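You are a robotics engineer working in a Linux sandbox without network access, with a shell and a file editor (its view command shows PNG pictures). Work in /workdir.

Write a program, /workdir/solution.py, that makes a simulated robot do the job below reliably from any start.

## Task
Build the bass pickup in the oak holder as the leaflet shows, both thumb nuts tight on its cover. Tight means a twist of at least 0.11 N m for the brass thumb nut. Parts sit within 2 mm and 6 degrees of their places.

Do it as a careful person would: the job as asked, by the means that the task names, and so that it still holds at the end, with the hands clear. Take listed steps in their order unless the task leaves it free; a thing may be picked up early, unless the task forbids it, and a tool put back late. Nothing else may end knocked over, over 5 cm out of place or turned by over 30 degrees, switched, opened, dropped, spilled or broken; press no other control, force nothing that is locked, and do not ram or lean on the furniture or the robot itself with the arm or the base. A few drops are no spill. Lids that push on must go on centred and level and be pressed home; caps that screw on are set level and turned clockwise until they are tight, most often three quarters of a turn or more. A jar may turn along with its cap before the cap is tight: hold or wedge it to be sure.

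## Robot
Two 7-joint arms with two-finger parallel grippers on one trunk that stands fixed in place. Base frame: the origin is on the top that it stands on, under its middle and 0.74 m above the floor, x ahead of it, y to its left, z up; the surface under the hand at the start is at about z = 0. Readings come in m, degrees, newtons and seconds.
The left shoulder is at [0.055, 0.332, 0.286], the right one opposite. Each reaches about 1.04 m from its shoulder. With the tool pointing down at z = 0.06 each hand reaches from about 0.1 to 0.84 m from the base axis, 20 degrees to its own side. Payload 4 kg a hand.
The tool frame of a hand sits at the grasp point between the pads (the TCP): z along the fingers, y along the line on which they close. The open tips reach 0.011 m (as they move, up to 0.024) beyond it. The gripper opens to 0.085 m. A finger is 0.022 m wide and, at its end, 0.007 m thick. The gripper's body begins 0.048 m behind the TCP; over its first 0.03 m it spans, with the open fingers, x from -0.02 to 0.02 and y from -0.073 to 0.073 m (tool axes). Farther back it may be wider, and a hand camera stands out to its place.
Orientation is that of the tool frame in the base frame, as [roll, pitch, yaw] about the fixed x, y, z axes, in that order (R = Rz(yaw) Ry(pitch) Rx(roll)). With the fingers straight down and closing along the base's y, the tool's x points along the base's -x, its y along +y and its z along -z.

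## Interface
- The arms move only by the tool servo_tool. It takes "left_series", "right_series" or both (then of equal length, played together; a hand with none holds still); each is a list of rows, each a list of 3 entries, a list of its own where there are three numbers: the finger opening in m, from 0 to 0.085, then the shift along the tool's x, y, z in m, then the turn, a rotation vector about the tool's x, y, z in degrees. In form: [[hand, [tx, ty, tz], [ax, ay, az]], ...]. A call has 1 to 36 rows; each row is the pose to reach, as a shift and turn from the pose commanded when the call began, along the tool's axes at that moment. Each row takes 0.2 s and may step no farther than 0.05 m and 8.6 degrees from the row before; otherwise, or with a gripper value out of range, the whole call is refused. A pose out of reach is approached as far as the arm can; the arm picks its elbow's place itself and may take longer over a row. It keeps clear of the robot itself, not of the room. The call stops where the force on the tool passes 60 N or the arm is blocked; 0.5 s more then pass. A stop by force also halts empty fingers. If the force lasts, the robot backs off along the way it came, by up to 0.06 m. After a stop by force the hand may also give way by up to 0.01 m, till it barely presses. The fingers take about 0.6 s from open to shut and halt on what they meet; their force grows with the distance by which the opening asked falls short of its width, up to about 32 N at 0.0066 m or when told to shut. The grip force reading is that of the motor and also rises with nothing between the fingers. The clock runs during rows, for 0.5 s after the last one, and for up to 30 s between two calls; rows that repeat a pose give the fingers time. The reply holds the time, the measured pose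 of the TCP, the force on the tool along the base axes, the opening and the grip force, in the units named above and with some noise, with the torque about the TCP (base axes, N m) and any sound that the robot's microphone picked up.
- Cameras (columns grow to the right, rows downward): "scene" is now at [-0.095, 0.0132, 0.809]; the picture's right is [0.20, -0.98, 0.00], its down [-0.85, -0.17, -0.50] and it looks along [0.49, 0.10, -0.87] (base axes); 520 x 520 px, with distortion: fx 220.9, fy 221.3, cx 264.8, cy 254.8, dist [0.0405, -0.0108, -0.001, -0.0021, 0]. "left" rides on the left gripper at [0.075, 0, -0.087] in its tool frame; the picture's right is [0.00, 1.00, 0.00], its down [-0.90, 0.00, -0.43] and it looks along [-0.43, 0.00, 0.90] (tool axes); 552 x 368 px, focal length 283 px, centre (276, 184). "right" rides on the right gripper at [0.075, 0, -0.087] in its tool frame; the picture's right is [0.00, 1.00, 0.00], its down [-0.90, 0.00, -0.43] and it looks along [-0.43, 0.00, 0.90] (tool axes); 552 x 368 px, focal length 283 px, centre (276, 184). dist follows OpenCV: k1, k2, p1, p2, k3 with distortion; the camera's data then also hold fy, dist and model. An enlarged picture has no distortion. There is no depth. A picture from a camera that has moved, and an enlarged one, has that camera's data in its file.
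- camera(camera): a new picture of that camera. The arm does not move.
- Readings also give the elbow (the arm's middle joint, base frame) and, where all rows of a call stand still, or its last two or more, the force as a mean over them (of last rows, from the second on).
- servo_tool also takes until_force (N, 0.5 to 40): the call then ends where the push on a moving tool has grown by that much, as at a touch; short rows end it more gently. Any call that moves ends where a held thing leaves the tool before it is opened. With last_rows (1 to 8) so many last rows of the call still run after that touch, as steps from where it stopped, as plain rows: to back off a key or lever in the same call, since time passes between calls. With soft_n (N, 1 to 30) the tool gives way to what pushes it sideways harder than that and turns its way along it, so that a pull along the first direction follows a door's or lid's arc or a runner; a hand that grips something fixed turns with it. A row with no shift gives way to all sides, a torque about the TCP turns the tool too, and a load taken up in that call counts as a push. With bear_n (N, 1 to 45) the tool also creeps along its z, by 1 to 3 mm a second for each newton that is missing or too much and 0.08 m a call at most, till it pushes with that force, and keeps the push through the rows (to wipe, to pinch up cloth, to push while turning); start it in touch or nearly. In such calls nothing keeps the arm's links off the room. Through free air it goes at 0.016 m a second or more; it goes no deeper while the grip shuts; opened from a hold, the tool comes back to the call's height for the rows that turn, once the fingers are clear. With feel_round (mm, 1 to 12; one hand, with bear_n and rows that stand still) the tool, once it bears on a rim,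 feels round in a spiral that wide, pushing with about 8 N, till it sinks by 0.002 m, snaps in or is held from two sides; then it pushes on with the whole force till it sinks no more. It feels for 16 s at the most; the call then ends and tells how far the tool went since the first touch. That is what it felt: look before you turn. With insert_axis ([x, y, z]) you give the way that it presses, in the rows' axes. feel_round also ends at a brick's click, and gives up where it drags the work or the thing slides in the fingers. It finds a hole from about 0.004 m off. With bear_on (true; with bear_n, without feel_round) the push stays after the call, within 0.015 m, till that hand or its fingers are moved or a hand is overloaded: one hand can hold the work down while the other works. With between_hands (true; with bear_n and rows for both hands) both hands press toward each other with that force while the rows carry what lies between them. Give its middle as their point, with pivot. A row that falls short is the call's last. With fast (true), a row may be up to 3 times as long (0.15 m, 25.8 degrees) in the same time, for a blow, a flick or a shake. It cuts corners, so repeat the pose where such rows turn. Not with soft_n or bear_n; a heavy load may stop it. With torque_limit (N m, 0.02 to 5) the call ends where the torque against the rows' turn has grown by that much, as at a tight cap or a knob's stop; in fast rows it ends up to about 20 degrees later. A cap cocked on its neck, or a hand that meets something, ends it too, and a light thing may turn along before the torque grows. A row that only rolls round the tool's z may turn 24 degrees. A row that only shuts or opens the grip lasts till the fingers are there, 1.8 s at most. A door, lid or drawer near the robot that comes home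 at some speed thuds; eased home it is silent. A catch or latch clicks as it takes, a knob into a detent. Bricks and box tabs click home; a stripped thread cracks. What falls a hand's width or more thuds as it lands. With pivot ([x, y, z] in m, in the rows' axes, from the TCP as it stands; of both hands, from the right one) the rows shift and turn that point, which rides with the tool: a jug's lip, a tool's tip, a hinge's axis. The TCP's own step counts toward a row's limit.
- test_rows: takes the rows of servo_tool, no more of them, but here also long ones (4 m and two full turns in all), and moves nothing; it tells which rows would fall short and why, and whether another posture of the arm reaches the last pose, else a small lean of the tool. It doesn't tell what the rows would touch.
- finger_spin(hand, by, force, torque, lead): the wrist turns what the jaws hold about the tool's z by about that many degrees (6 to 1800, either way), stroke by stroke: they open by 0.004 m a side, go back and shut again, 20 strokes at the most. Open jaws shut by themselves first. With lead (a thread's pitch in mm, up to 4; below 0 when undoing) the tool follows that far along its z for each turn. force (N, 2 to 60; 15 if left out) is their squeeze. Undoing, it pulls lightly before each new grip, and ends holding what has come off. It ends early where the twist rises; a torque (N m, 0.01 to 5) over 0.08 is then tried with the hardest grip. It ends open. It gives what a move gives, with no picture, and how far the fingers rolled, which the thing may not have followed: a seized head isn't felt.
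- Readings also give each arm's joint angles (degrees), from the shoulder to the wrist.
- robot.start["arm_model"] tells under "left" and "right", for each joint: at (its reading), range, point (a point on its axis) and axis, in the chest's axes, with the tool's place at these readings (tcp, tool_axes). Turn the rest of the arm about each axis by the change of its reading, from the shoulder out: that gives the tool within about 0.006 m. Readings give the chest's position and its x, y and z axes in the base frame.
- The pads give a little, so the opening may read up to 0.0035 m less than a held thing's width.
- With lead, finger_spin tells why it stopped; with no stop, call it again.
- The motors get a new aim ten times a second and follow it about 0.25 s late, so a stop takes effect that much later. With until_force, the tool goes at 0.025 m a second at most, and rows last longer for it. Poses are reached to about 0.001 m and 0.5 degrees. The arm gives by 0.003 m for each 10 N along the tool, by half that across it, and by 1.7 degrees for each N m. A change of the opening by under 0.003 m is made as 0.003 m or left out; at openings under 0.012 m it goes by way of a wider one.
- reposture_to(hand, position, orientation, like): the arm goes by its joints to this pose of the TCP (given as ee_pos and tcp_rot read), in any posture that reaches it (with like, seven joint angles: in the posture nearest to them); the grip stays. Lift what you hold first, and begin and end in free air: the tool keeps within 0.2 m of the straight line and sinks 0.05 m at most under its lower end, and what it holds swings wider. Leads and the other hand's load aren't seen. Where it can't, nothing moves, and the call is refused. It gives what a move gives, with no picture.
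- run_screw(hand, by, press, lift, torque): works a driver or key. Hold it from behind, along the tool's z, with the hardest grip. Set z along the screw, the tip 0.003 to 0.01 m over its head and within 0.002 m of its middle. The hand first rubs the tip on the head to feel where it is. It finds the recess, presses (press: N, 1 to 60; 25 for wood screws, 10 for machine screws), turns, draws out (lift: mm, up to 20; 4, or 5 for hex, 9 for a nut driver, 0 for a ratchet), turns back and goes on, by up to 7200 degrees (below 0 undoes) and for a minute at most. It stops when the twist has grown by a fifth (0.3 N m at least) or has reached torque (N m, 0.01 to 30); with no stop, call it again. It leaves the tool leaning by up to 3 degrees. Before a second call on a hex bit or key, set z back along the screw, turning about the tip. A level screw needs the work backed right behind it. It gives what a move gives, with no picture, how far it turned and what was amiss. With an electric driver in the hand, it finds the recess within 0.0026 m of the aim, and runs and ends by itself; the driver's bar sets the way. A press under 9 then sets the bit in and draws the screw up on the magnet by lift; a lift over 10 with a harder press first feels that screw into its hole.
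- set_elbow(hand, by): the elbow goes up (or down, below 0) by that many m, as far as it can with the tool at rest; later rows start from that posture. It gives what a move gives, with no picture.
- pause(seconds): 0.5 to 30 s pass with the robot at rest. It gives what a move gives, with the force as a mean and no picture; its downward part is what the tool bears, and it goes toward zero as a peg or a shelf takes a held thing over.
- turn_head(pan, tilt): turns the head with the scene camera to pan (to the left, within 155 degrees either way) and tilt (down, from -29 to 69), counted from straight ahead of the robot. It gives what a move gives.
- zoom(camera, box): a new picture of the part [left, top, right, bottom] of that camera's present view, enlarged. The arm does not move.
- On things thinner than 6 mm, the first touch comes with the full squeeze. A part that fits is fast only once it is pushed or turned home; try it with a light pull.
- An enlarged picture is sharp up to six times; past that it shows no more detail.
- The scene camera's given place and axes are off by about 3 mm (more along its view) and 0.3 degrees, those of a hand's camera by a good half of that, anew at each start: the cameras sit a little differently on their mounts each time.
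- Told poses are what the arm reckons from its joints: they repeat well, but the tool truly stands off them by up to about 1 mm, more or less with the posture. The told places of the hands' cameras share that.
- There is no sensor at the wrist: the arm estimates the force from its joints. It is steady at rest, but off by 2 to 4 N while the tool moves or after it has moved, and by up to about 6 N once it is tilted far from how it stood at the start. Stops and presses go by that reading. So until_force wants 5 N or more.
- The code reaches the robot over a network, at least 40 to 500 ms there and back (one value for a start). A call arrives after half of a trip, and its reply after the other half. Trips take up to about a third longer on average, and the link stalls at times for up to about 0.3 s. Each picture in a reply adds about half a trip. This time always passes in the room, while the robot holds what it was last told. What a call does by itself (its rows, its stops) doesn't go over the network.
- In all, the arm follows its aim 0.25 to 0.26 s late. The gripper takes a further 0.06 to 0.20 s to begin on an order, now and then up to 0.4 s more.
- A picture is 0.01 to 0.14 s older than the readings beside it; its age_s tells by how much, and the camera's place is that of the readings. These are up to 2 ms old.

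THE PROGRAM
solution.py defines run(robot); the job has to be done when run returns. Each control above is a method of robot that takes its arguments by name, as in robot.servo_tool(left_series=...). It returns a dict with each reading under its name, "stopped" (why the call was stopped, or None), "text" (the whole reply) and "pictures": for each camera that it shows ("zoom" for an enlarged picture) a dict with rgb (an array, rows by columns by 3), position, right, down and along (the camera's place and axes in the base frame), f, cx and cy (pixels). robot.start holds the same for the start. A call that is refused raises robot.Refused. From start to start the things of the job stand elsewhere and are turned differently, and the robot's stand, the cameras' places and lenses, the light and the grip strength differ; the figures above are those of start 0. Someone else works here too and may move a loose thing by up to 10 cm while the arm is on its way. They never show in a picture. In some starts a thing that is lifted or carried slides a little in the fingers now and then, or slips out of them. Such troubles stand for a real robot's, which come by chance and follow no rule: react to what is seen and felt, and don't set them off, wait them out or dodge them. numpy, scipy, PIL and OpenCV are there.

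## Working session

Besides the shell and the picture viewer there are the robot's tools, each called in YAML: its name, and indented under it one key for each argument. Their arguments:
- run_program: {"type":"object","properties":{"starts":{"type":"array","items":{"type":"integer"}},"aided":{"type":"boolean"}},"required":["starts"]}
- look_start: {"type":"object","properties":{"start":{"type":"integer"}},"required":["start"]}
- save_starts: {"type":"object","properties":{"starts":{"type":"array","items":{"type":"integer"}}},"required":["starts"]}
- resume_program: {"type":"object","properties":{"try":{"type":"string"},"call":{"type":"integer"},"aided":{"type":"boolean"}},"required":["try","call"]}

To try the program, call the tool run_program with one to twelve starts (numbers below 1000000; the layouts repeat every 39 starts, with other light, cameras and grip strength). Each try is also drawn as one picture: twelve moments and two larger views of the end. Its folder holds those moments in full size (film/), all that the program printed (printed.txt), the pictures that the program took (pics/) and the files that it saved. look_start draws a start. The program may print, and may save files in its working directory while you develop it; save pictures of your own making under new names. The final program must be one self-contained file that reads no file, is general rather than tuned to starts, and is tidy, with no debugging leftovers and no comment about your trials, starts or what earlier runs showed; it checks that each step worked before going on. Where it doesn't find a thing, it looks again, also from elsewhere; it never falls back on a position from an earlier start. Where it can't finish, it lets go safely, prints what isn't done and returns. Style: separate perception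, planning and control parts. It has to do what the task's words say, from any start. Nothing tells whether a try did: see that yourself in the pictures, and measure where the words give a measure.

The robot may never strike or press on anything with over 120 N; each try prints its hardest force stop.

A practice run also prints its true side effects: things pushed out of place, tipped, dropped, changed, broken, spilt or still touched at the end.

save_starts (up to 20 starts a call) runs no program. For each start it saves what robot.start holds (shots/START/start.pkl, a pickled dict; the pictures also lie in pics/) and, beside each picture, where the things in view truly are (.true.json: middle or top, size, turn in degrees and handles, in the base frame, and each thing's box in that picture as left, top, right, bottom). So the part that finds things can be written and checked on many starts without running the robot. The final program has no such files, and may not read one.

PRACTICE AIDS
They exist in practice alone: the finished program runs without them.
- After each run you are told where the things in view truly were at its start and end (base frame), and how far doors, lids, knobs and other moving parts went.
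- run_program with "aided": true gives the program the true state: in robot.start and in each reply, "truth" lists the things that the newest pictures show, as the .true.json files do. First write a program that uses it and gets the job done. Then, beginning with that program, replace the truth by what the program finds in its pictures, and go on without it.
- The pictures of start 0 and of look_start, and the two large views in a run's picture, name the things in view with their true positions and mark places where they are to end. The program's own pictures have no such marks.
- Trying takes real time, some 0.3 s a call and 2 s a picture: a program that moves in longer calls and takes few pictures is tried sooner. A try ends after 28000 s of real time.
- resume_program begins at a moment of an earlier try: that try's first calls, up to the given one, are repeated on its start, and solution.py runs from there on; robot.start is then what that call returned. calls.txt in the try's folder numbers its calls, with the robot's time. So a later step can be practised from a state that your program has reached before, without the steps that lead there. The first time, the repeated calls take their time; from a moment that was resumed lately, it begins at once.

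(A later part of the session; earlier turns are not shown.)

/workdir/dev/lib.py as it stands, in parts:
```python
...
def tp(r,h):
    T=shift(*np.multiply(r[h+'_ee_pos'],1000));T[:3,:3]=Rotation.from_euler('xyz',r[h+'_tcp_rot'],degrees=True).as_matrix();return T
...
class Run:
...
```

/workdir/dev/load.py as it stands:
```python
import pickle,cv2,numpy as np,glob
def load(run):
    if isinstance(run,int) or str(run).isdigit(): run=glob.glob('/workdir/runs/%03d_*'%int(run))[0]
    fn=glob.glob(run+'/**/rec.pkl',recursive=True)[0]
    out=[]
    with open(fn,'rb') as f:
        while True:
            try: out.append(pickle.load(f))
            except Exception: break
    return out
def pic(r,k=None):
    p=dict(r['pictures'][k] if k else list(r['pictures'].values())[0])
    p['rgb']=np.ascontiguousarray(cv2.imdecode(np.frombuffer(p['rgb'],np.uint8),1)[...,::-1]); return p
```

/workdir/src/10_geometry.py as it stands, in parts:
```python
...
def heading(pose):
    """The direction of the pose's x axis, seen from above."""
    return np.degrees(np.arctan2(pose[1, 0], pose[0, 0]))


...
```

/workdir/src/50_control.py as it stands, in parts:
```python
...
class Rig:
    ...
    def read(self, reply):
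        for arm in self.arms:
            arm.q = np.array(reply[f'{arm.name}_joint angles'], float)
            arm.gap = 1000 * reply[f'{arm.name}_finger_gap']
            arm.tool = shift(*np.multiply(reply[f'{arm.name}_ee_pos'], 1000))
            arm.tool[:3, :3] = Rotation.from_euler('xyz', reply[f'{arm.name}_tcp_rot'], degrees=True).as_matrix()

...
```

run_program:
  starts: [0,1,3,4,5,7]
  aided: true

```text
start 0: the program ran to its end; ended at 210 s after 113 calls; force stops 0; side effects: none; picture: runs/015_start0/film.png
truly, at the start (base frame, m): pickup base plate middle [0.435, 0.107, 0.019], turned -110.0 degrees; bar magnet middle [0.21, 0.035, 0.003], turned -63.0 degrees; wound coil middle [0.139, 0.186, 0.007], turned -84.0 degrees; bar magnet middle [0.535, -0.226, 0.003], turned 123.0 degrees; wound coil middle [0.541, 0.365, 0.007], turned -73.0 degrees; steel pole middle [0.353, 0.367, 0.01], turned 124.0 degrees; steel pole middle [0.229, -0.016, 0.005], turned -155.0 degrees; steel pole middle [0.407, 0.223, 0.01], turned 45.0 degrees; steel pole middle [0.224, 0.171, 0.01], turned 97.0 degrees; steel pole middle [0.469, -0.044, 0.01], turned -91.0 degrees; steel pole middle [0.394, 0.364, 0.01], turned -124.0 degrees; steel pole middle [0.329, 0.238, 0.01], turned 164.0 degrees; steel pole middle [0.239, 0.141, 0.01], turned 56.0 degrees; steel pole middle [0.173, 0.38, 0.01], turned -134.0 degrees; steel pole middle [0.373, 0.29, 0.01], turned 69.0 degrees; pickup cover middle [0.402, -0.153, 0.012], turned -40.0 degrees
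truly, at the end (base frame, m): pickup base plate middle [0.335, 0.078, 0.035], turned -90.0 degrees; bar magnet middle [0.347, 0.078, 0.024], turned -90.0 degrees; wound coil middle [0.347, 0.077, 0.035], turned 90.0 degrees; bar magnet middle [0.323, 0.078, 0.024], turned 90.0 degrees; wound coil middle [0.541, 0.365, 0.007], turned -73.0 degrees; steel pole middle [0.353, 0.367, 0.01], turned 124.0 degrees; steel pole middle [0.229, -0.016, 0.005], turned -155.0 degrees; steel pole middle [0.407, 0.223, 0.01], turned 45.0 degrees; steel pole middle [0.224, 0.171, 0.01], turned 97.0 degrees; steel pole middle [0.469, -0.044, 0.01], turned -91.0 degrees; steel pole middle [0.394, 0.364, 0.01], turned -124.0 degrees; steel pole middle [0.329, 0.238, 0.01], turned 164.0 degrees; steel pole middle [0.239, 0.141, 0.01], turned 56.0 degrees; steel pole middle [0.173, 0.38, 0.01], turned -134.0 degrees; steel pole middle [0.373, 0.29, 0.01], turned 69.0 degrees; pickup cover middle [0.402, -0.153, 0.012], turned -40.0 degrees
Giving up: the near coil could not be put in: the coil cannot be got at.
Not done: near coil, far pole 1, far pole 2, far pole 3, far pole 4, far pole 5, near pole 1, near pole 2, near pole 3, near pole 4, near pole 5, cover, right thumb nut, left thumb nut.
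setbacks: 76 the fingers met something on the way to the coil; 80 the coil has gone from its place; 98 the coil cannot be got at; 99 the coil cannot be got at; 100 the coil cannot be got at (16)
real time 124 cpu 26

start 1: the program ran to its end; ended at 1033 s after 454 calls; force stops 0; side effects: none; picture: runs/015_start1/film.png
truly, at the start (base frame, m): pickup base plate middle [0.118, -0.078, 0.019], turned 90.0 degrees; bar magnet middle [0.474, -0.067, 0.003], turned -96.0 degrees; wound coil middle [0.444, 0.084, 0.007], turned 32.0 degrees; bar magnet middle [0.532, -0.18, 0.003], turned -107.0 degrees; wound coil middle [0.415, 0.235, 0.007], turned -102.0 degrees; steel pole middle [0.462, 0.247, 0.01], turned 123.0 degrees; steel pole middle [0.263, 0.081, 0.01], turned 129.0 degrees; steel pole middle [0.503, 0.331, 0.01], turned 3.0 degrees; steel pole middle [0.258, 0.135, 0.01], turned 126.0 degrees; steel pole middle [0.346, 0.302, 0.01], turned 114.0 degrees; steel pole middle [0.291, -0.031, 0.01], turned -112.0 degrees; steel pole middle [0.179, 0.046, 0.01], turned -135.0 degrees; steel pole middle [0.353, 0.238, 0.01], turned 151.0 degrees; pickup cover middle [0.298, -0.138, 0.012], turned -112.0 degrees; brass thumb nut middle [0.19, 0.387, 0.006], turned 122.0 degrees; brass thumb nut middle [0.336, -0.246, 0.006], turned 12.0 degrees
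truly, at the end (base frame, m): pickup base plate middle [0.334, 0.077, 0.035], turned 90.0 degrees; bar magnet middle [0.347, 0.077, 0.024], turned -90.0 degrees; wound coil middle [0.347, 0.077, 0.035], turned 90.0 degrees; wound coil middle [0.322, 0.077, 0.035], turned -90.0 degrees; steel pole middle [0.322, 0.041, 0.037], turned 95.0 degrees; steel pole middle [0.347, 0.041, 0.037], turned -153.0 degrees; steel pole middle [0.322, 0.077, 0.037], turned -11.0 degrees; steel pole middle [0.347, 0.059, 0.037], turned 124.0 degrees; steel pole middle [0.322, 0.059, 0.037], turned 80.0 degrees; steel pole middle [0.347, 0.077, 0.037], turned -101.0 degrees; steel pole middle [0.347, 0.095, 0.037], turned -102.0 degrees; steel pole middle [0.347, 0.113, 0.037], turned 135.0 degrees; pickup cover middle [0.335, 0.077, 0.033], turned -90.0 degrees; brass thumb nut middle [0.174, 0.297, 0.006], turned 152.0 degrees
Giving up: the right thumb nut could not be put in: the thumb nut is not in the fingers.
Not done: right thumb nut, left thumb nut.
setbacks: 314 the right thumb nut does not come tight; 315 the thumb nut is not in the fingers (2)
real time 566 cpu 59

start 3: the program ran to its end; ended at 644 s after 431 calls; force stops 0; side effects: none; picture: runs/015_start3/film.png
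truly, at the start (base frame, m): pickup base plate middle [0.133, 0.059, 0.019], turned -133.0 degrees; bar magnet middle [0.438, 0.047, 0.003], turned 22.0 degrees; wound coil middle [0.388, 0.427, 0.007], turned -87.0 degrees; bar magnet middle [0.429, -0.058, 0.003], turned 37.0 degrees; wound coil middle [0.481, 0.467, 0.007], turned -55.0 degrees; steel pole middle [0.438, 0.198, 0.01], turned 177.0 degrees; steel pole middle [0.369, 0.304, 0.01], turned 143.0 degrees; steel pole middle [0.333, 0.379, 0.01], turned -7.0 degrees; steel pole middle [0.395, 0.118, 0.01], turned -77.0 degrees; steel pole middle [0.325, 0.321, 0.01], turned 144.0 degrees; steel pole middle [0.277, 0.123, 0.01], turned 152.0 degrees; pickup cover middle [0.307, -0.034, 0.012], turned -83.0 degrees; brass thumb nut middle [0.399, 0.255, 0.006], turned -177.0 degrees; pole block middle [0.259, 0.392, 0.006], turned -90.0 degrees; pickup leaflet middle [0.618, 0.177, 0.133], turned -90.0 degrees; burnt valve middle [0.296, -0.251, 0.063], turned -105.0 degrees
truly, at the end (base frame, m): pickup base plate middle [0.335, 0.177, 0.035], turned -90.0 degrees; wound coil middle [0.347, 0.176, 0.035], turned -90.0 degrees; wound coil middle [0.323, 0.177, 0.035], turned -90.0 degrees; steel pole middle [0.391, 0.014, 0.01], turned 116.0 degrees; steel pole middle [0.374, -0.022, 0.01], turned 115.0 degrees; steel pole middle [0.333, 0.379, 0.01], turned -7.0 degrees; steel pole middle [0.325, 0.321, 0.01], turned 144.0 degrees; pickup cover middle [0.307, -0.034, 0.012], turned -83.0 degrees; brass thumb nut middle [0.399, 0.255, 0.006], turned -177.0 degrees
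Giving up: the far pole 1 could not be put in: the pole is not in the fingers.
Not done: far pole 1, far pole 2, far pole 3, far pole 4, far pole 5, near pole 1, near pole 2, near pole 3, near pole 4, near pole 5, cover, right thumb nut, left thumb nut.
setbacks: 137 the far pole 1 does not sit right; 170 the far pole 1 does not go in; 198 the far pole 1 does not go in; 225 the far pole 1 does not go in; 264 the far pole 1 does not go in (11)
real time 360 cpu 41

start 4: the program ran to its end; ended at 1090 s after 364 calls; force stops 0; side effects: none; picture: runs/015_start4/film.png
truly, at the start (base frame, m): pickup base plate middle [0.181, 0.228, 0.019], turned -37.0 degrees; bar magnet middle [0.424, 0.31, 0.003], turned -120.0 degrees; wound coil middle [0.431, 0.497, 0.007], turned -175.0 degrees; bar magnet middle [0.542, 0.239, 0.003], turned -69.0 degrees; wound coil middle [0.375, 0.709, 0.007], turned -11.0 degrees; steel pole middle [0.333, 0.627, 0.01], turned 92.0 degrees; steel pole middle [0.463, 0.557, 0.01], turned -99.0 degrees; steel pole middle [0.259, 0.409, 0.01], turned -81.0 degrees; steel pole middle [0.365, 0.642, 0.01], turned 164.0 degrees; steel pole middle [0.412, 0.658, 0.01], turned 112.0 degrees; steel pole middle [0.399, 0.411, 0.01], turned -75.0 degrees; brass thumb nut middle [0.262, 0.461, 0.006], turned 141.0 degrees; brass thumb nut middle [0.263, 0.508, 0.006], turned -131.0 degrees; burnt valve middle [0.296, 0.049, 0.063], turned -105.0 degrees; burnt valve middle [0.296, -0.015, 0.063], turned -55.0 degrees; output valve middle [0.242, 0.049, 0.063], turned -62.0 degrees
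truly, at the end (base frame, m): pickup base plate middle [0.334, 0.477, 0.035], turned 90.0 degrees; bar magnet middle [0.346, 0.476, 0.024], turned -89.0 degrees; wound coil middle [0.346, 0.476, 0.035], turned -90.0 degrees; bar magnet middle [0.322, 0.477, 0.024], turned -89.0 degrees; wound coil middle [0.322, 0.476, 0.035], turned -90.0 degrees; steel pole middle [0.322, 0.476, 0.037], turned -54.0 degrees; steel pole middle [0.346, 0.476, 0.037], turned 60.0 degrees; steel pole middle [0.346, 0.494, 0.037], turned -55.0 degrees; steel pole middle [0.322, 0.494, 0.037], turned -34.0 degrees; steel pole middle [0.346, 0.512, 0.037], turned 132.0 degrees; steel pole middle [0.322, 0.512, 0.037], turned -30.0 degrees; steel pole middle [0.322, 0.44, 0.037], turned 99.0 degrees; steel pole middle [0.346, 0.44, 0.037], turned -147.0 degrees; pickup cover middle [0.334, 0.476, 0.033], turned 90.0 degrees; brass thumb nut middle [0.333, 0.541, 0.051], turned -176.0 degrees; brass thumb nut middle [0.334, 0.413, 0.051], turned 57.0 degrees
The pickup is built and both thumb nuts are tight.
setbacks:  (0)
real time 693 cpu 52

start 5: the program ran to its end; ended at 271 s after 135 calls; force stops 0; side effects: none; picture: runs/015_start5/film.png
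truly, at the start (base frame, m): pickup base plate middle [0.219, -0.183, 0.019], turned 12.0 degrees; bar magnet middle [0.251, -0.069, 0.003], turned -108.0 degrees; wound coil middle [0.163, 0.13, 0.007], turned -104.0 degrees; bar magnet middle [0.45, 0.171, 0.003], turned -99.0 degrees; wound coil middle [0.392, 0.282, 0.007], turned 57.0 degrees; steel pole middle [0.433, 0.095, 0.01], turned 156.0 degrees; steel pole middle [0.482, 0.291, 0.01], turned 71.0 degrees; steel pole middle [0.211, 0.199, 0.01], turned 21.0 degrees; steel pole middle [0.148, 0.338, 0.01], turned -86.0 degrees; steel pole middle [0.395, 0.064, 0.01], turned -120.0 degrees; steel pole middle [0.243, 0.157, 0.01], turned -6.0 degrees; steel pole middle [0.169, 0.291, 0.01], turned 47.0 degrees; steel pole middle [0.136, 0.364, 0.01], turned -121.0 degrees; steel pole middle [0.214, 0.131, 0.01], turned 35.0 degrees; steel pole middle [0.397, 0.172, 0.01], turned -124.0 degrees; pickup cover middle [0.439, -0.116, 0.012], turned 58.0 degrees
truly, at the end (base frame, m): pickup base plate middle [0.299, -0.041, 0.034], turned 83.0 degrees; bar magnet middle [0.251, -0.069, 0.003], turned -108.0 degrees; wound coil middle [0.163, 0.13, 0.007], turned -104.0 degrees; bar magnet middle [0.45, 0.171, 0.003], turned -99.0 degrees; wound coil middle [0.392, 0.282, 0.007], turned 57.0 degrees; steel pole middle [0.433, 0.095, 0.01], turned 156.0 degrees; steel pole middle [0.482, 0.291, 0.01], turned 71.0 degrees; steel pole middle [0.211, 0.199, 0.01], turned 21.0 degrees; steel pole middle [0.148, 0.338, 0.01], turned -86.0 degrees; steel pole middle [0.395, 0.064, 0.01], turned -120.0 degrees; steel pole middle [0.243, 0.157, 0.01], turned -6.0 degrees; steel pole middle [0.169, 0.291,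 0.01], turned 47.0 degrees; steel pole middle [0.136, 0.364, 0.01], turned -121.0 degrees; steel pole middle [0.214, 0.131, 0.01], turned 35.0 degrees; steel pole middle [0.397, 0.172, 0.01], turned -124.0 degrees; pickup cover middle [0.439, -0.116, 0.012], turned 58.0 degrees
Giving up: no base plate is to be found.
Not done: base plate, far magnet, near magnet, far coil, near coil, far pole 1, far pole 2, far pole 3, far pole 4, far pole 5, near pole 1, near pole 2, near pole 3, near pole 4, near pole 5, cover, right thumb nut, left thumb nut.
setbacks: 37 the left arm was stopped on its way; 37 the base plate is not in the fingers (2)
real time 154 cpu 42

start 7: the program ran to its end; ended at 614 s after 289 calls; force stops 0; side effects: none; picture: runs/015_start7/film.png
truly, at the start (base frame, m): pickup base plate middle [0.239, 0.078, 0.019], turned 88.0 degrees; bar magnet middle [0.206, 0.272, 0.003], turned -7.0 degrees; wound coil middle [0.434, 0.356, 0.007], turned 86.0 degrees; bar magnet middle [0.423, 0.147, 0.003], turned -116.0 degrees; wound coil middle [0.167, 0.379, 0.007], turned -51.0 degrees; steel pole middle [0.431, 0.268, 0.01], turned -96.0 degrees; steel pole middle [0.324, 0.546, 0.01], turned 19.0 degrees; steel pole middle [0.36, 0.509, 0.01], turned -124.0 degrees; steel pole middle [0.43, 0.46, 0.01], turned 139.0 degrees; steel pole middle [0.26, 0.212, 0.01], turned 43.0 degrees; steel pole middle [0.365, 0.407, 0.01], turned 148.0 degrees; pickup cover middle [0.359, -0.023, 0.012], turned 173.0 degrees; brass thumb nut middle [0.447, 0.074, 0.006], turned 139.0 degrees; burnt valve middle [0.296, -0.151, 0.063], turned -105.0 degrees; output valve middle [0.242, -0.151, 0.063], turned -62.0 degrees; burnt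 valve middle [0.296, -0.215, 0.063], turned -55.0 degrees
truly, at the end (base frame, m): pickup base plate middle [0.335, 0.278, 0.035], turned 90.0 degrees; wound coil middle [0.322, 0.278, 0.035], turned 90.0 degrees; bar magnet middle [0.322, 0.278, 0.024], turned -90.0 degrees; wound coil middle [0.347, 0.277, 0.035], turned -90.0 degrees; steel pole middle [0.323, 0.242, 0.037], turned -32.0 degrees; steel pole middle [0.347, 0.241, 0.037], turned -155.0 degrees; steel pole middle [0.347, 0.313, 0.037], turned 6.0 degrees; steel pole middle [0.347, 0.295, 0.037], turned -151.0 degrees; steel pole middle [0.347, 0.277, 0.037], turned 124.0 degrees; steel pole middle [0.323, 0.26, 0.037], turned -24.0 degrees; steel pole middle [0.323, 0.278, 0.037], turned 101.0 degrees; steel pole middle [0.347, 0.259, 0.037], turned 132.0 degrees; pickup cover middle [0.359, -0.023, 0.012], turned 173.0 degrees
Giving up: the near pole 4 could not be put in: the pole cannot be got at.
Not done: near pole 4, near pole 5, cover, right thumb nut, left thumb nut.
setbacks: 82 the coil is not in the fingers; 227 the pole has gone from its place; 248 the pole has gone from its place; 252 the pole cannot be got at; 273 the pole cannot be got at (18)
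real time 313 cpu 51
```

```bash
cd /workdir; cat > dev/calls.py <<'E'
exec(open('/workdir/dev/lib.py').read())
# calls.py run from to [name [x y radius]]
R=Run(sys.argv[1]);name=sys.argv[4] if len(sys.argv)>4 else None;near=list(map(float,sys.argv[5:8]))
for n in range(int(sys.argv[2]),int(sys.argv[3])+1):
    if n not in R.calls: break
    c,kw,r=R.calls[n];h=kw.get('hand') or ('left' if 'left_series' in kw else 'right' if 'right_series' in kw else None)
    o=''
    if h: T=tp(r,h);o='%s %s yaw%.0f g%.1f F%s'%(h[0],T[:3,3].round(1).tolist(),heading(T),r[h+'_finger_gap']*1000,np.round(r[h+'_force']).astype(int).tolist())
    ex=[l[:110] for l in r['text'].split('\n') if l.startswith(('stopped','heard','fingers rolled','strokes'))]
    ex=[('TOUCH' if 'changed by as much' in l else l) for l in ex]
    tr=[(np.round(np.array(t['centre'])*1000).astype(int).tolist(),int(t['yaw']),t['tilt']) for t in r.get('truth',[]) if name and name in t['name'] and (not near or np.hypot(t['centre'][0]*1000-near[0],t['centre'][1]*1000-near[1])<near[2])]
    print(n,c[:5],o,' '.join(ex),*tr)
E
cat > dev/lg.sh <<'E'
#!/bin/bash
# lg.sh run from to
awk -v a=$2 -v b=$3 '$1>=a && $1<=b' /workdir/runs/${1/_/_start}/log.txt | sed 's/\([0-9]\) *[0-9]*\.[0-9] /\1 /; s/, /,/g' | grep -v "gone \[\] new \[\]" | cut -c1-${4:-170}
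E
chmod +x dev/lg.sh
dev/lg.sh 015_0 70 99; python3 dev/calls.py 015_0 72 82 coil; echo; dev/lg.sh 015_1 295 316;python3 dev/calls.py 015_1 298 316 nut
```

```text
  72 register s0.44 d=[0.1,0.4,-0.2,0.1,0.0,-0.1]
  72 inspect True [0.2,-0.1,0.2,0.1,-0.2,0.2] s0.93
  72 remeasure near magnet off=[0.2,-0.3,0.0,0.0,0.0,0.1]
  72 attempt == near magnet done
  72 fetching [coil@[138.9,186.8,7.0] h96 up1.00 s0.63,Move(right [138.9,186.8,31.4] tilt0 yaw-84 gap39 c2.9)]
  74 fetching [coil@[138.5,186.0,7.1] h96 up1.00 s0.57,Move(right [138.5,186.0,31.5] tilt0 yaw-84 gap39 c1.8)]
  76 lower 4.7 err [0.  0.3]
  76 !! SETBACK far coil the fingers met something on the way to the coil
  78 fetching [coil@[138.5,186.0,7.1] h96 up1.00 s0.57,Move(right [138.5,186.0,31.5] tilt0 yaw-84 gap39 c1.8)]
  80 observe gone ['coil@[138.5,186.0,7.1] h96 up1.00 s0.57'] new ['coil@[168.0,130.7,6.9] h98 up1.00 s0.57']
  80 !! SETBACK far coil the coil has gone from its place
  80 fetching [coil@[168.0,130.7,6.9] h98 up1.00 s0.57,Move(right [168.0,130.7,31.3] tilt0 yaw-82 gap39 c1.5)]
  82 fetching [coil@[167.9,130.9,7.1] h98 up1.00 s0.57,Move(right [167.9,130.9,31.5] tilt0 yaw-82 gap39 c1.3)]
  84 lower -0.2 err [-0.1  0. ]
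  88 held [0.1,0.0,0.4,0.1,-0.1,-0.0] s0.52
  88 register s0.67 d=[-0.1,-0.4,0.3,-0.1,-0.0,-0.1]
  88 remeasure base plate off=[0.3,-0.6,0.0,0.0,-0.0,-0.1]
  88 bring [far coil] -> Move(right [346.5,77.7,59.2] tilt-0 yaw90 gap27 c0.0)
  90 lower -0.1 err [-0.3 -0. ]
  91 lower 1.1 err [-0.2 -0.2]
  96 register s0.43 d=[-0.2,-0.0,-0.9,0.0,0.0,-0.0]
  96 inspect True [-0.2,-0.4,0.4,0.2,-0.1,0.1] s0.54
  96 remeasure far coil off=[-0.2,-0.3,0.0,0.0,-0.0,0.1]
  96 attempt == far coil done
  96 fetching [None,None]
  96 fetching [None,None]
  98 look_at [[539.8,365.5,7.0]] -> view
  98 !! SETBACK near coil the coil cannot be got at
  98 fetching [None,None]
  98 fetching [None,None]
  99 look_at [[540.2,365.2,7.0]] -> view
  99 !! SETBACK near coil the coil cannot be got at
  99 fetching [None,None]
  99 fetching [None,None]
72 zoom   ([139, 186, 7], -84, 0) ([541, 365, 7], -73, 0)
73 repos r [139.0, 186.8, 103.4] yaw-84 g84.8 F[0, 0, 2]  ([139, 186, 7], -84, 0) ([541, 365, 7], -73, 0)
74 zoom   ([139, 186, 7], -84, 0) ([541, 365, 7], -73, 0)
75 servo r [138.1, 185.3, 103.4] yaw-84 g39.2 F[-1, 1, 2]  ([139, 186, 7], -84, 0) ([541, 365, 7], -73, 0)
76 servo r [138.5, 186.3, 36.2] yaw-84 g39.2 F[0, -1, 2] TOUCH ([168, 131, 7], -83, 0) ([541, 365, 7], -73, 0)
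77 servo r [138.3, 185.6, 95.5] yaw-84 g39.2 F[1, 1, 1]  ([168, 131, 7], -82, 0) ([541, 365, 7], -73, 0)
78 servo r [138.1, 185.6, 95.7] yaw-84 g85.2 F[1, 1, 1]  ([168, 131, 7], -82, 0) ([541, 365, 7], -73, 0)
79 repos r [137.8, 185.6, 103.7] yaw-84 g85.2 F[1, 0, 0]  ([168, 131, 7], -82, 0) ([541, 365, 7], -73, 0)
80 zoom   ([168, 131, 7], -82, 0) ([541, 365, 7], -73, 0)
81 repos r [168.4, 130.4, 103.7] yaw-82 g85.2 F[0, 0, 0]  ([168, 131, 7], -82, 0) ([541, 365, 7], -73, 0)
82 zoom   ([168, 131, 7], -82, 0) ([541, 365, 7], -73, 0)

 295 fetching [thumb nut@[336.3,-245.7,6.0] h-0 up1.00 s0.51,Move(right [336.3,-245.7,28.3] tilt0 yaw120 gap31 c7.5)]
 297 lower -0.8 err [-0.4  0.2]
 301 held [-0.9,-0.0,-0.3,0.0,-0.1,0.0] s0.71
 301 register s0.41 d=[0.2,-0.1,0.3,-0.0,0.0,0.4]
 301 remeasure base plate off=[0.4,-0.0,-0.0,-0.0,-0.0,-0.0]
 301 bring [right thumb nut] -> Move(right [334.2,14.9,73.2] tilt-0 yaw90 gap19 c0.0)
 303 lower -0.5 err [-0.6  0.1]
 304 lower 9.3 err [-0.5  0.2]
 305 spin False [333.   13.2  79.9]
 306 spin False [333.   12.7  78.8]
 307 spin False [333.4  11.8  80.6]
 308 spin False [333.5  11.9  80.6]
 309 spin False [333.5  11.9  80.6]
 310 spin False [333.5  11.9  80.6]
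 311 spin False [333.5  11.9  80.6]
 312 spin False [333.5  11.9  80.6]
 313 spin False [333.5  11.9  80.6]
 314 spin False [333.5  11.9  80.6]
 314 !! SETBACK right thumb nut the right thumb nut does not come tight
 315 !! SETBACK right thumb nut the thumb nut is not in the fingers
298 servo r [335.8, -245.6, 28.1] yaw120 g14.4 F[-2, 1, 0]  ([190, 387, 6], 122, 0) ([336, -246, 6], 10, 0)
299 servo r [335.9, -246.1, 100.2] yaw120 g14.4 F[0, 0, -1]  ([190, 387, 6], 122, 0) ([336, -246, 78], 10, 0)
300 repos r [333.6, 13.9, 100.2] yaw90 g14.4 F[-1, 0, 0]  ([190, 387, 6], 122, 0) ([334, 14, 78], -19, 0)
301 zoom   ([190, 387, 6], 122, 0) ([334, 14, 78], -19, 0)
302 servo r [333.6, 14.8, 100.0] yaw90 g14.4 F[-1, 0, 0]  ([190, 387, 6], 122, 0) ([334, 15, 78], -19, 0)
303 servo r [333.6, 15.0, 86.2] yaw90 g14.4 F[-1, 0, 1]  ([190, 387, 6], 122, 0) ([334, 15, 64], -19, 0)
304 servo r [334.3, 15.0, 81.5] yaw90 g14.4 F[0, 0, 2] TOUCH ([190, 387, 6], 122, 0) ([334, 14, 59], -20, 1)
305 finge r [333.0, 13.2, 79.9] yaw-160 g22.0 F[0, 1, 1] fingers rolled: 970.0 strokes: 6 ([190, 387, 6], 122, 0) ([333, 13, 53], 88, 0)
306 finge r [333.0, 12.7, 78.8] yaw-161 g22.0 F[0, -1, 0] fingers rolled: 900.0 strokes: 6 ([190, 387, 6], 122, 0) ([333, 13, 52], -93, 0)
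307 finge r [333.4, 11.8, 80.6] yaw32 g0.0 F[-1, 0, -2] fingers rolled: 587.0 strokes: 5 stopped: the grip shut on nothing ([190, 387, 6], 122, 0) ([334, 13, 51], 46, 0)
308 finge r [333.5, 11.9, 80.6] yaw32 g0.0 F[-1, 0, -1] fingers rolled: 0.0 strokes: 0 stopped: the jaws are shut, and hold nothing ([190, 387, 6], 122, 0) ([334, 13, 51], 46, 0)
309 finge r [333.5, 11.9, 80.6] yaw32 g0.0 F[-1, 0, -2] fingers rolled: 0.0 strokes: 0 stopped: the jaws are shut, and hold nothing ([190, 387, 6], 122, 0) ([334, 13, 51], 46, 0)
310 finge r [333.5, 11.9, 80.6] yaw32 g0.0 F[-1, 0, -2] fingers rolled: 0.0 strokes: 0 stopped: the jaws are shut, and hold nothing ([190, 387, 6], 122, 0) ([334, 13, 51], 46, 0)
311 finge r [333.5, 11.9, 80.6] yaw32 g0.0 F[-1, 0, -2] fingers rolled: 0.0 strokes: 0 stopped: the jaws are shut, and hold nothing ([190, 387, 6], 122, 0) ([334, 13, 51], 46, 0)
312 finge r [333.5, 11.9, 80.6] yaw32 g0.0 F[-1, 0, -1] fingers rolled: 0.0 strokes: 0 stopped: the jaws are shut, and hold nothing ([190, 387, 6], 122, 0) ([334, 13, 51], 46, 0)
313 finge r [333.5, 11.9, 80.6] yaw32 g0.0 F[-1, 0, -1] fingers rolled: 0.0 strokes: 0 stopped: the jaws are shut, and hold nothing ([190, 387, 6], 122, 0) ([334, 13, 51], 46, 0)
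314 finge r [333.5, 11.9, 80.6] yaw32 g0.0 F[-1, 0, -1] fingers rolled: 0.0 strokes: 0 stopped: the jaws are shut, and hold nothing ([190, 387, 6], 122, 0) ([334, 13, 51], 46, 0)
315 servo r [333.7, 12.3, 100.4] yaw32 g0.0 F[-1, 0, 0]  ([190, 387, 6], 122, 0) ([334, 13, 51], 46, 0)
316 servo r [334.0, 12.7, 100.2] yaw32 g85.2 F[0, 0, 0]  ([190, 387, 6], 122, 0) ([334, 13, 51], 46, 0)
```

```bash
cd /workdir; dev/lg.sh 015_3 118 145; python3 dev/calls.py 015_3 126 137 pole 340 150 40; echo; python3 dev/calls.py 015_5 28 40 plate; dev/lg.sh 015_7 222 256; dev/lg.sh 015_4 300 400 | grep -v "fetch\|remea"; python3 dev/calls.py 015_4 300 364 nut | grep -A1 finge
```

```text
 118 lower -0.5 err [-1.   0.3]
 119 lower 11.4 err [-0.8  0.1]
 121 held [1.5,-0.1,0.2,0.1,-2.2,0.0] s0.19
 121 register s0.54 d=[0.1,-0.3,0.1,0.0,-0.0,-0.0]
 121 remeasure far coil off=[0.3,0.1,-0.0,-0.0,0.0,-0.0]
 122 lower 0.4 err [0.4 0.1]
 123 lower 9.8 err [0.5 0.5]
 125 held [0.9,0.1,-0.4,-0.0,3.5,0.0] s0.16
 125 register s0.53 d=[-0.0,0.2,0.0,0.0,-0.0,-0.1]
 125 remeasure far coil off=[0.3,0.1,-0.0,-0.0,0.0,0.0]
 126 lower 0.6 err [-0.2 -0.1]
 127 lower 7.6 err [-0.3 -0.8]
 129 held [0.2,-0.3,0.2,-0.0,-2.0,-0.0] s0.26
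 129 register s0.50 d=[0.2,-0.1,-0.3,-0.0,0.0,0.0]
 129 remeasure far coil off=[0.3,0.1,-0.0,-0.0,0.0,0.0]
 130 lower -0.4 err [-0.4  1.1]
 131 lower 6.6 err [-0.4 -0.3]
 135 register s0.52 d=[-0.2,-0.0,0.0,-0.0,-0.0,0.1]
 135 inspect False [-0.1,0.1,8.4,-0.1,-0.0,-0.0] s0.14
 137 register s0.49 d=[0.6,0.3,0.2,-0.1,0.0,0.2]
 137 inspect False [0.0,0.0,-1.0,-0.0,0.0,-0.0] s0.00
 137 !! SETBACK far pole 1 the far pole 1 does not sit right
 137 fetching [pole@[395.5,118.2,9.5] h-0 up1.00 s0.42,Move(left [395.5,118.2,35.2] tilt0 yaw15 gap26 c0.9)]
 139 observe gone [] new ['pole@[343.3,79.6,9.5] h-0 up1.00 s0.46']
 139 fetching [pole@[395.3,118.3,9.5] h-0 up1.00 s0.41,Move(left [395.3,118.3,35.2] tilt0 yaw15 gap26 c0.8)]
 141 lower -0.3 err [-0.   0.7]
 145 held [-0.8,0.1,0.0,0.1,0.6,-0.0] s0.58
 145 register s0.49 d=[-0.5,0.1,-0.1,0.1,-0.0,-0.3]
 145 remeasure far coil off=[0.4,0.1,-0.0,-0.0,0.0,-0.1]
 145 bring [far pole 1] -> Move(left [345.9,142.2,63.1] tilt1 yaw90 gap14 c0.3)
126 servo l [346.1, 139.0, 80.9] yaw90 g9.4 F[0, 0, 1]  ([346, 142, 57], -122, 25)
127 servo l [346.2, 138.4, 72.9] yaw90 g9.4 F[0, 1, 0] TOUCH ([346, 142, 50], -126, 37)
128 servo l [346.1, 139.5, 82.0] yaw90 g9.4 F[0, 2, 0]  ([346, 143, 59], -125, 37)
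129 zoom   ([346, 143, 59], -126, 37)
130 servo l [345.7, 140.0, 79.6] yaw90 g9.4 F[0, 1, 0]  ([345, 143, 56], -125, 35)
131 servo l [346.0, 137.6, 71.6] yaw90 g9.4 F[-1, 1, 1] TOUCH ([346, 141, 49], -127, 37)
132 servo l [346.2, 138.8, 71.8] yaw90 g13.3 F[0, 1, 1]  ([346, 139, 46], -158, 74)
133 servo l [346.0, 139.4, 96.6] yaw90 g13.3 F[0, 2, -1]  ([346, 139, 46], -158, 74)
134 servo l [346.0, 139.3, 96.4] yaw90 g85.0 F[1, 1, 0]  ([346, 139, 46], -158, 74)
135 zoom   ([346, 139, 46], -158, 74)
136 repos l [346.6, 141.6, 133.0] yaw20 g85.0 F[0, -1, 0]  ([346, 139, 46], -158, 74)
137 zoom   ([346, 139, 46], -158, 74)

28 repos l [520.9, 254.7, 933.9] yaw104 g85.1 F[-2, -1, 1]  ([219, -183, 19], 12, 0)
29 repos l [584.5, 156.7, 818.6] yaw50 g85.1 F[-3, 1, 0]  ([219, -183, 19], 12, 0)
30 repos l [580.6, -54.5, 565.0] yaw21 g85.1 F[-4, -1, -1]  ([219, -183, 19], 12, 0)
31 repos l [220.6, -184.0, 94.9] yaw13 g85.1 F[0, 1, 0]  ([219, -183, 19], 12, 0)
32 zoom   ([219, -183, 19], 12, 0)
33 servo l [219.3, -182.3, 95.3] yaw13 g69.2 F[0, 1, 0]  ([219, -183, 19], 12, 0)
34 servo l [219.5, -181.7, 20.9] yaw13 g69.2 F[-2, 1, 2]  ([219, -183, 19], 12, 0)
35 servo l [219.5, -181.7, 21.1] yaw13 g52.4 F[-2, 1, 2]  ([219, -182, 19], 12, 0)
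36 servo l [219.0, -181.8, 96.2] yaw13 g52.4 F[-3, 0, 0]  ([219, -182, 94], 12, 0)
37 repos l [322.1, -1.7, 93.7] yaw66 g0.0 F[-2, -1, 0] stopped (left hand): the held thing left the tool; the commanded pose is now the measured one ([299, -41, 34], 83, 12)
38 servo l [321.5, -3.7, 94.8] yaw66 g85.1 F[-3, 0, 0]  ([299, -41, 34], 83, 12)
39 repos l [311.7, -9.9, 159.4] yaw60 g85.1 F[-1, 0, 0]  ([299, -41, 34], 83, 12)
40 zoom   ([299, -41, 34], 83, 12)
 222 register s0.36 d=[0.1,-0.1,0.1,-0.0,-0.0,-0.0]
 222 inspect True [0.0,0.1,-0.9,-0.1,-0.0,0.0] s0.65
 222 remeasure near pole 1 off=[0.4,0.1,-0.0,-0.0,0.0,-0.0]
 222 attempt == near pole 1 done
 222 fetching [pole@[282.3,490.0,13.5] h-0 up1.00 s0.47,Move(left [282.3,490.0,39.2] tilt0 yaw15 gap26 c7.4)]
 227 observe gone ['pole@[282.3,490.0,13.5] h-0 up1.00 s0.47'] new []
 227 !! SETBACK near pole 2 the pole has gone from its place
 227 fetching [pole@[157.4,536.9,9.5] h0 up1.00 s0.52,Move(left [161.5,538.0,34.9] tilt-10 yaw15 gap26 c10.8)]
 229 fetching [pole@[157.7,536.3,9.5] h0 up1.00 s0.48,Move(left [161.8,537.4,34.8] tilt-10 yaw15 gap26 c10.6)]
 231 lower 0.1 err [-0.3 -0.1]
 235 held [-0.3,0.1,0.2,0.1,-0.1,0.0] s0.45
 235 register s0.38 d=[-1.0,0.1,1.2,0.2,0.1,0.1]
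 235 remeasure near coil off=[0.4,-0.2,-0.0,-0.0,0.0,-0.4]
 235 bring [near pole 2] -> Move(left [322.7,254.3,63.3] tilt-10 yaw-91 gap14 c4.2)
 237 lower -0.1 err [0.3 0.1]
 238 lower 0.2 err [-0.   0.4]
 242 register s0.44 d=[0.2,-0.5,-0.6,-0.2,-0.1,0.2]
 242 inspect True [0.0,0.0,0.1,-0.0,0.1,0.0] s0.58
 242 remeasure near pole 2 off=[0.1,0.1,0.0,-0.0,0.0,0.0]
 242 attempt == near pole 2 done
 242 fetching [pole@[23.3,459.2,9.5] h-0 up1.00 s0.46,Move(left [12.9,465.2,32.0] tilt30 yaw-30 gap26 c13.9)]
 248 observe gone ['pole@[23.3,459.2,9.5] h-0 up1.00 s0.46'] new []
 248 !! SETBACK near pole 3 the pole has gone from its place
 248 fetching [None,None]
 248 fetching [None,None]
 252 look_at [[342.7,178.5,9.5]] -> view
 252 observe gone [] new ['pole@[260.3,211.0,9.5] h-0 up1.00 s0.43']
 252 !! SETBACK near pole 3 the pole cannot be got at
 252 fetching [pole@[260.3,211.0,9.5] h-0 up1.00 s0.43,Move(right [260.3,211.0,35.2] tilt0 yaw30 gap26 c2.5)]
 300 held [-0.1,0.0,0.0,0.1,0.1,-0.0] s0.60
 300 register s0.46 d=[-0.4,0.3,0.2,-0.0,0.0,0.1]
 301 lower 0.5 err [-0.2 -0.2]
 302 lower 33.6 err [ 0.1 -0.7]
 304 held [-0.0,0.0,0.0,-0.0,0.1,0.0] s0.59
 304 register s0.45 d=[-0.0,-0.2,-0.0,0.0,-0.0,-0.0]
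 305 lower 0.1 err [-1.1 -0.4]
 306 lower 33.9 err [-0.9 -0.7]
 308 held [-0.0,0.0,0.0,0.0,0.1,0.0] s0.59
 308 register s0.44 d=[0.0,0.1,0.0,-0.0,-0.0,0.0]
 309 lower -0.4 err [-0.6  0.7]
 310 lower 1.1 err [-1.3  0.4]
 315 register s0.23 d=[-0.0,0.0,0.0,0.0,-0.0,0.0]
 315 inspect True [0.8,-0.5,0.5,-0.0,-0.3,0.2] s0.54
 315 attempt == cover done
 319 lower 0.1 err [-0.1 -0.1]
 323 held [-1.2,0.0,0.0,0.0,-0.4,0.0] s0.64
 323 register s0.50 d=[0.0,0.3,-0.4,-0.0,-0.0,-0.0]
 323 bring [right thumb nut] -> Move(left [335.1,410.5,72.0] tilt-0 yaw-90 gap19 c1.8)
 325 lower -0.5 err [ 0.  -0.3]
 326 lower 5.7 err [-0.4 -0.2]
 327 spin False [333.9 412.7  75.5]
 328 spin False [333.7 412.9  73.9]
 329 spin True [333.6 412.5  73.3]
 333 register s0.44 d=[-0.3,0.8,0.1,-0.1,0.0,0.1]
 333 inspect True [0.8,0.2,0.6,-0.1,0.5,0.0] s0.51
 333 attempt == right thumb nut done
 337 lower -0.2 err [-0.3  0.1]
 339 bring [left thumb nut] -> None
 339 setting_down Move(left [254.5,580.1,27.9] tilt10 yaw-120 gap27 c0.7)
 341 lower 1.8 err [-0.3  0.1]
 344 attempt == left thumb nut open
 348 lower -0.0 err [ 0.6 -0.6]
 352 held [0.2,0.1,-0.3,0.0,-1.0,0.0] s0.68
 352 register s0.32 d=[0.7,-0.5,0.5,0.0,-0.0,-0.5]
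 352 bring [left thumb nut] -> Move(left [334.1,540.9,72.9] tilt-1 yaw-90 gap19 c0.3)
 354 lower -0.2 err [0.  0.3]
 355 lower 4.5 err [0.4 0.1]
 356 spin False [334.5 539.2  75.3]
 357 spin False [333.4 540.   74.6]
 358 spin True [333.4 540.   73.6]
 362 register s0.30 d=[-0.6,-0.8,0.1,0.0,-0.0,0.3]
 362 inspect True [-0.2,-0.0,0.4,0.1,-0.2,-0.0] s0.59
 362 attempt == left thumb nut done
327 finge l [333.9, 412.7, 75.5] yaw140 g23.7 F[0, 1, 1] fingers rolled: 850.0 strokes: 6 ([262, 461, 6], 141, 0)
328 finge l [333.7, 412.9, 73.9] yaw140 g23.7 F[0, 1, 0] fingers rolled: 900.0 strokes: 6 ([262, 461, 6], 141, 0)
329 finge l [333.6, 412.5, 73.3] yaw-162 g23.2 F[-1, 0, 0] fingers rolled: 475.0 strokes: 7 stopped: the twist at the wrist rose to the torque asked for ([262, 461, 6], 141, 0)
330 servo l [333.6, 412.5, 73.2] yaw-162 g23.2 F[-1, 0, 0]  ([262, 461, 6], 141, 0)
--
356 finge l [334.5, 539.2, 75.3] yaw169 g22.1 F[-1, 1, 0] fingers rolled: 820.0 strokes: 6 ([334, 541, 53], 102, 0) ([333, 413, 51], 41, 0)
357 finge l [333.4, 540.0, 74.6] yaw169 g22.1 F[0, 0, -1] fingers rolled: 900.0 strokes: 6 ([334, 541, 51], -78, 0) ([333, 413, 51], 42, 0)
358 finge l [333.4, 540.0, 73.6] yaw-64 g22.1 F[0, 0, 1] fingers rolled: 438.0 strokes: 5 stopped: the twist at the wrist rose to the torque asked for ([333, 541, 51], -176, 0) ([334, 413, 51], 57, 0)
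359 servo l [333.4, 540.0, 73.6] yaw-64 g22.1 F[0, 0, 1]  ([333, 541, 51], -176, 0) ([334, 413, 51], 57, 0)
```

```bash
cd /workdir; cat > solution.py <<'E'
import numpy as np
def run(robot):
    def nut(r): return [(t['centre'],t['yaw']) for t in r.get('truth',[]) if 'nut' in t['name'] and t['centre'][2]>.04 and t['centre'][1]>.5]
    print(nut(robot.camera(camera='left')))
    for tq in (0.09,0.11,0.13,0.15,0.15,0.18,0.21,0.25,0.3,0.35,0.4,0.5):
        r=robot.finger_spin(hand='left',by=1800 if tq<.1 else 360,force=15,torque=tq,lead=0.7)
        print(tq,[l[:60] for l in r['text'].split('\n') if l.startswith(('stopped','heard','fingers rolled','strokes'))],round(r['left_ee_pos'][2],4),nut(robot.camera(camera='left')))
E
```

```text
(no output)
```

resume_program:
  try: "015_start4"
  call: 357
  aided: true

```text
start 4: the program ran to its end; ended at 1333 s after 25 calls; force stops 0; side effects: none; picture: runs/016_start4/film.png
truly, at the start (base frame, m): pickup base plate middle [0.181, 0.228, 0.019], turned -37.0 degrees; bar magnet middle [0.424, 0.31, 0.003], turned -120.0 degrees; wound coil middle [0.431, 0.497, 0.007], turned -175.0 degrees; bar magnet middle [0.542, 0.239, 0.003], turned -69.0 degrees; wound coil middle [0.375, 0.709, 0.007], turned -11.0 degrees; steel pole middle [0.333, 0.627, 0.01], turned 92.0 degrees; steel pole middle [0.463, 0.557, 0.01], turned -99.0 degrees; steel pole middle [0.259, 0.409, 0.01], turned -81.0 degrees; steel pole middle [0.365, 0.642, 0.01], turned 164.0 degrees; steel pole middle [0.412, 0.658, 0.01], turned 112.0 degrees; steel pole middle [0.399, 0.411, 0.01], turned -75.0 degrees; brass thumb nut middle [0.262, 0.461, 0.006], turned 141.0 degrees; brass thumb nut middle [0.263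, 0.508, 0.006], turned -131.0 degrees; burnt valve middle [0.296, 0.049, 0.063], turned -105.0 degrees; burnt valve middle [0.296, -0.015, 0.063], turned -55.0 degrees; output valve middle [0.242, 0.049, 0.063], turned -62.0 degrees
truly, at the end (base frame, m): pickup base plate middle [0.334, 0.477, 0.035], turned 90.0 degrees; wound coil middle [0.347, 0.477, 0.035], turned -90.0 degrees; wound coil middle [0.323, 0.477, 0.035], turned -90.0 degrees; steel pole middle [0.323, 0.459, 0.037], turned 34.0 degrees; steel pole middle [0.323, 0.477, 0.037], turned -54.0 degrees; steel pole middle [0.347, 0.477, 0.037], turned 59.0 degrees; steel pole middle [0.347, 0.459, 0.037], turned 158.0 degrees; steel pole middle [0.346, 0.495, 0.037], turned -55.0 degrees; steel pole middle [0.323, 0.495, 0.037], turned -34.0 degrees; steel pole middle [0.347, 0.514, 0.037], turned 133.0 degrees; steel pole middle [0.323, 0.513, 0.037], turned -30.0 degrees; steel pole middle [0.323, 0.441, 0.037], turned 101.0 degrees; steel pole middle [0.347, 0.441, 0.037], turned -146.0 degrees; pickup cover middle [0.335, 0.477, 0.033], turned 90.0 degrees; brass thumb nut middle [0.334, 0.541, 0.051], turned 134.0 degrees; brass thumb nut middle [0.334, 0.413, 0.051], turned 57.0 degrees
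[([0.334, 0.541, 0.051], -78.0)]
0.09 ['fingers rolled: 436.0', 'strokes: 5', 'stopped: the twist at the wrist rose to the torque asked for'] 0.0741 []
0.11 ['fingers rolled: 2.0', 'strokes: 2', 'stopped: the twist at the wrist rose to the torque asked for'] 0.074 []
0.13 ['fingers rolled: 2.0', 'strokes: 2', 'stopped: the twist at the wrist rose to the torque asked for'] 0.0736 []
0.15 ['fingers rolled: 2.0', 'strokes: 2', 'stopped: the twist at the wrist rose to the torque asked for'] 0.0734 []
0.15 ['fingers rolled: 2.0', 'strokes: 2', 'stopped: the twist at the wrist rose to the torque asked for'] 0.0734 []
0.18 ['fingers rolled: 2.0', 'strokes: 2', 'stopped: the twist at the wrist rose to the torque asked for'] 0.0735 [([0.334, 0.541, 0.051], 170.0)]
0.21 ['fingers rolled: 2.0', 'strokes: 2', 'stopped: the twist at the wrist rose to the torque asked for'] 0.0733 [([0.334, 0.541, 0.051], 163.0)]
0.25 ['fingers rolled: 2.0', 'strokes: 2', 'stopped: the twist at the wrist rose to the torque asked for'] 0.0733 [([0.334, 0.541, 0.051], 156.0)]
0.3 ['fingers rolled: 2.0', 'strokes: 2', 'stopped: the twist at the wrist rose to the torque asked for'] 0.073 [([0.334, 0.541, 0.051], 149.0)]
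0.35 ['fingers rolled: 273.0', 'strokes: 9', 'stopped: the twist at the wrist rose to the torque asked for'] 0.0735 [([0.334, 0.541, 0.051], 139.0)]
0.4 ['fingers rolled: 174.0', 'strokes: 6', 'stopped: the twist at the wrist rose to the torque asked for'] 0.0753 []
0.5 ['fingers rolled: 150.0', 'strokes: 5', 'stopped: it turns too hard, or the strokes slip, at about 0.'] 0.0757 []
```

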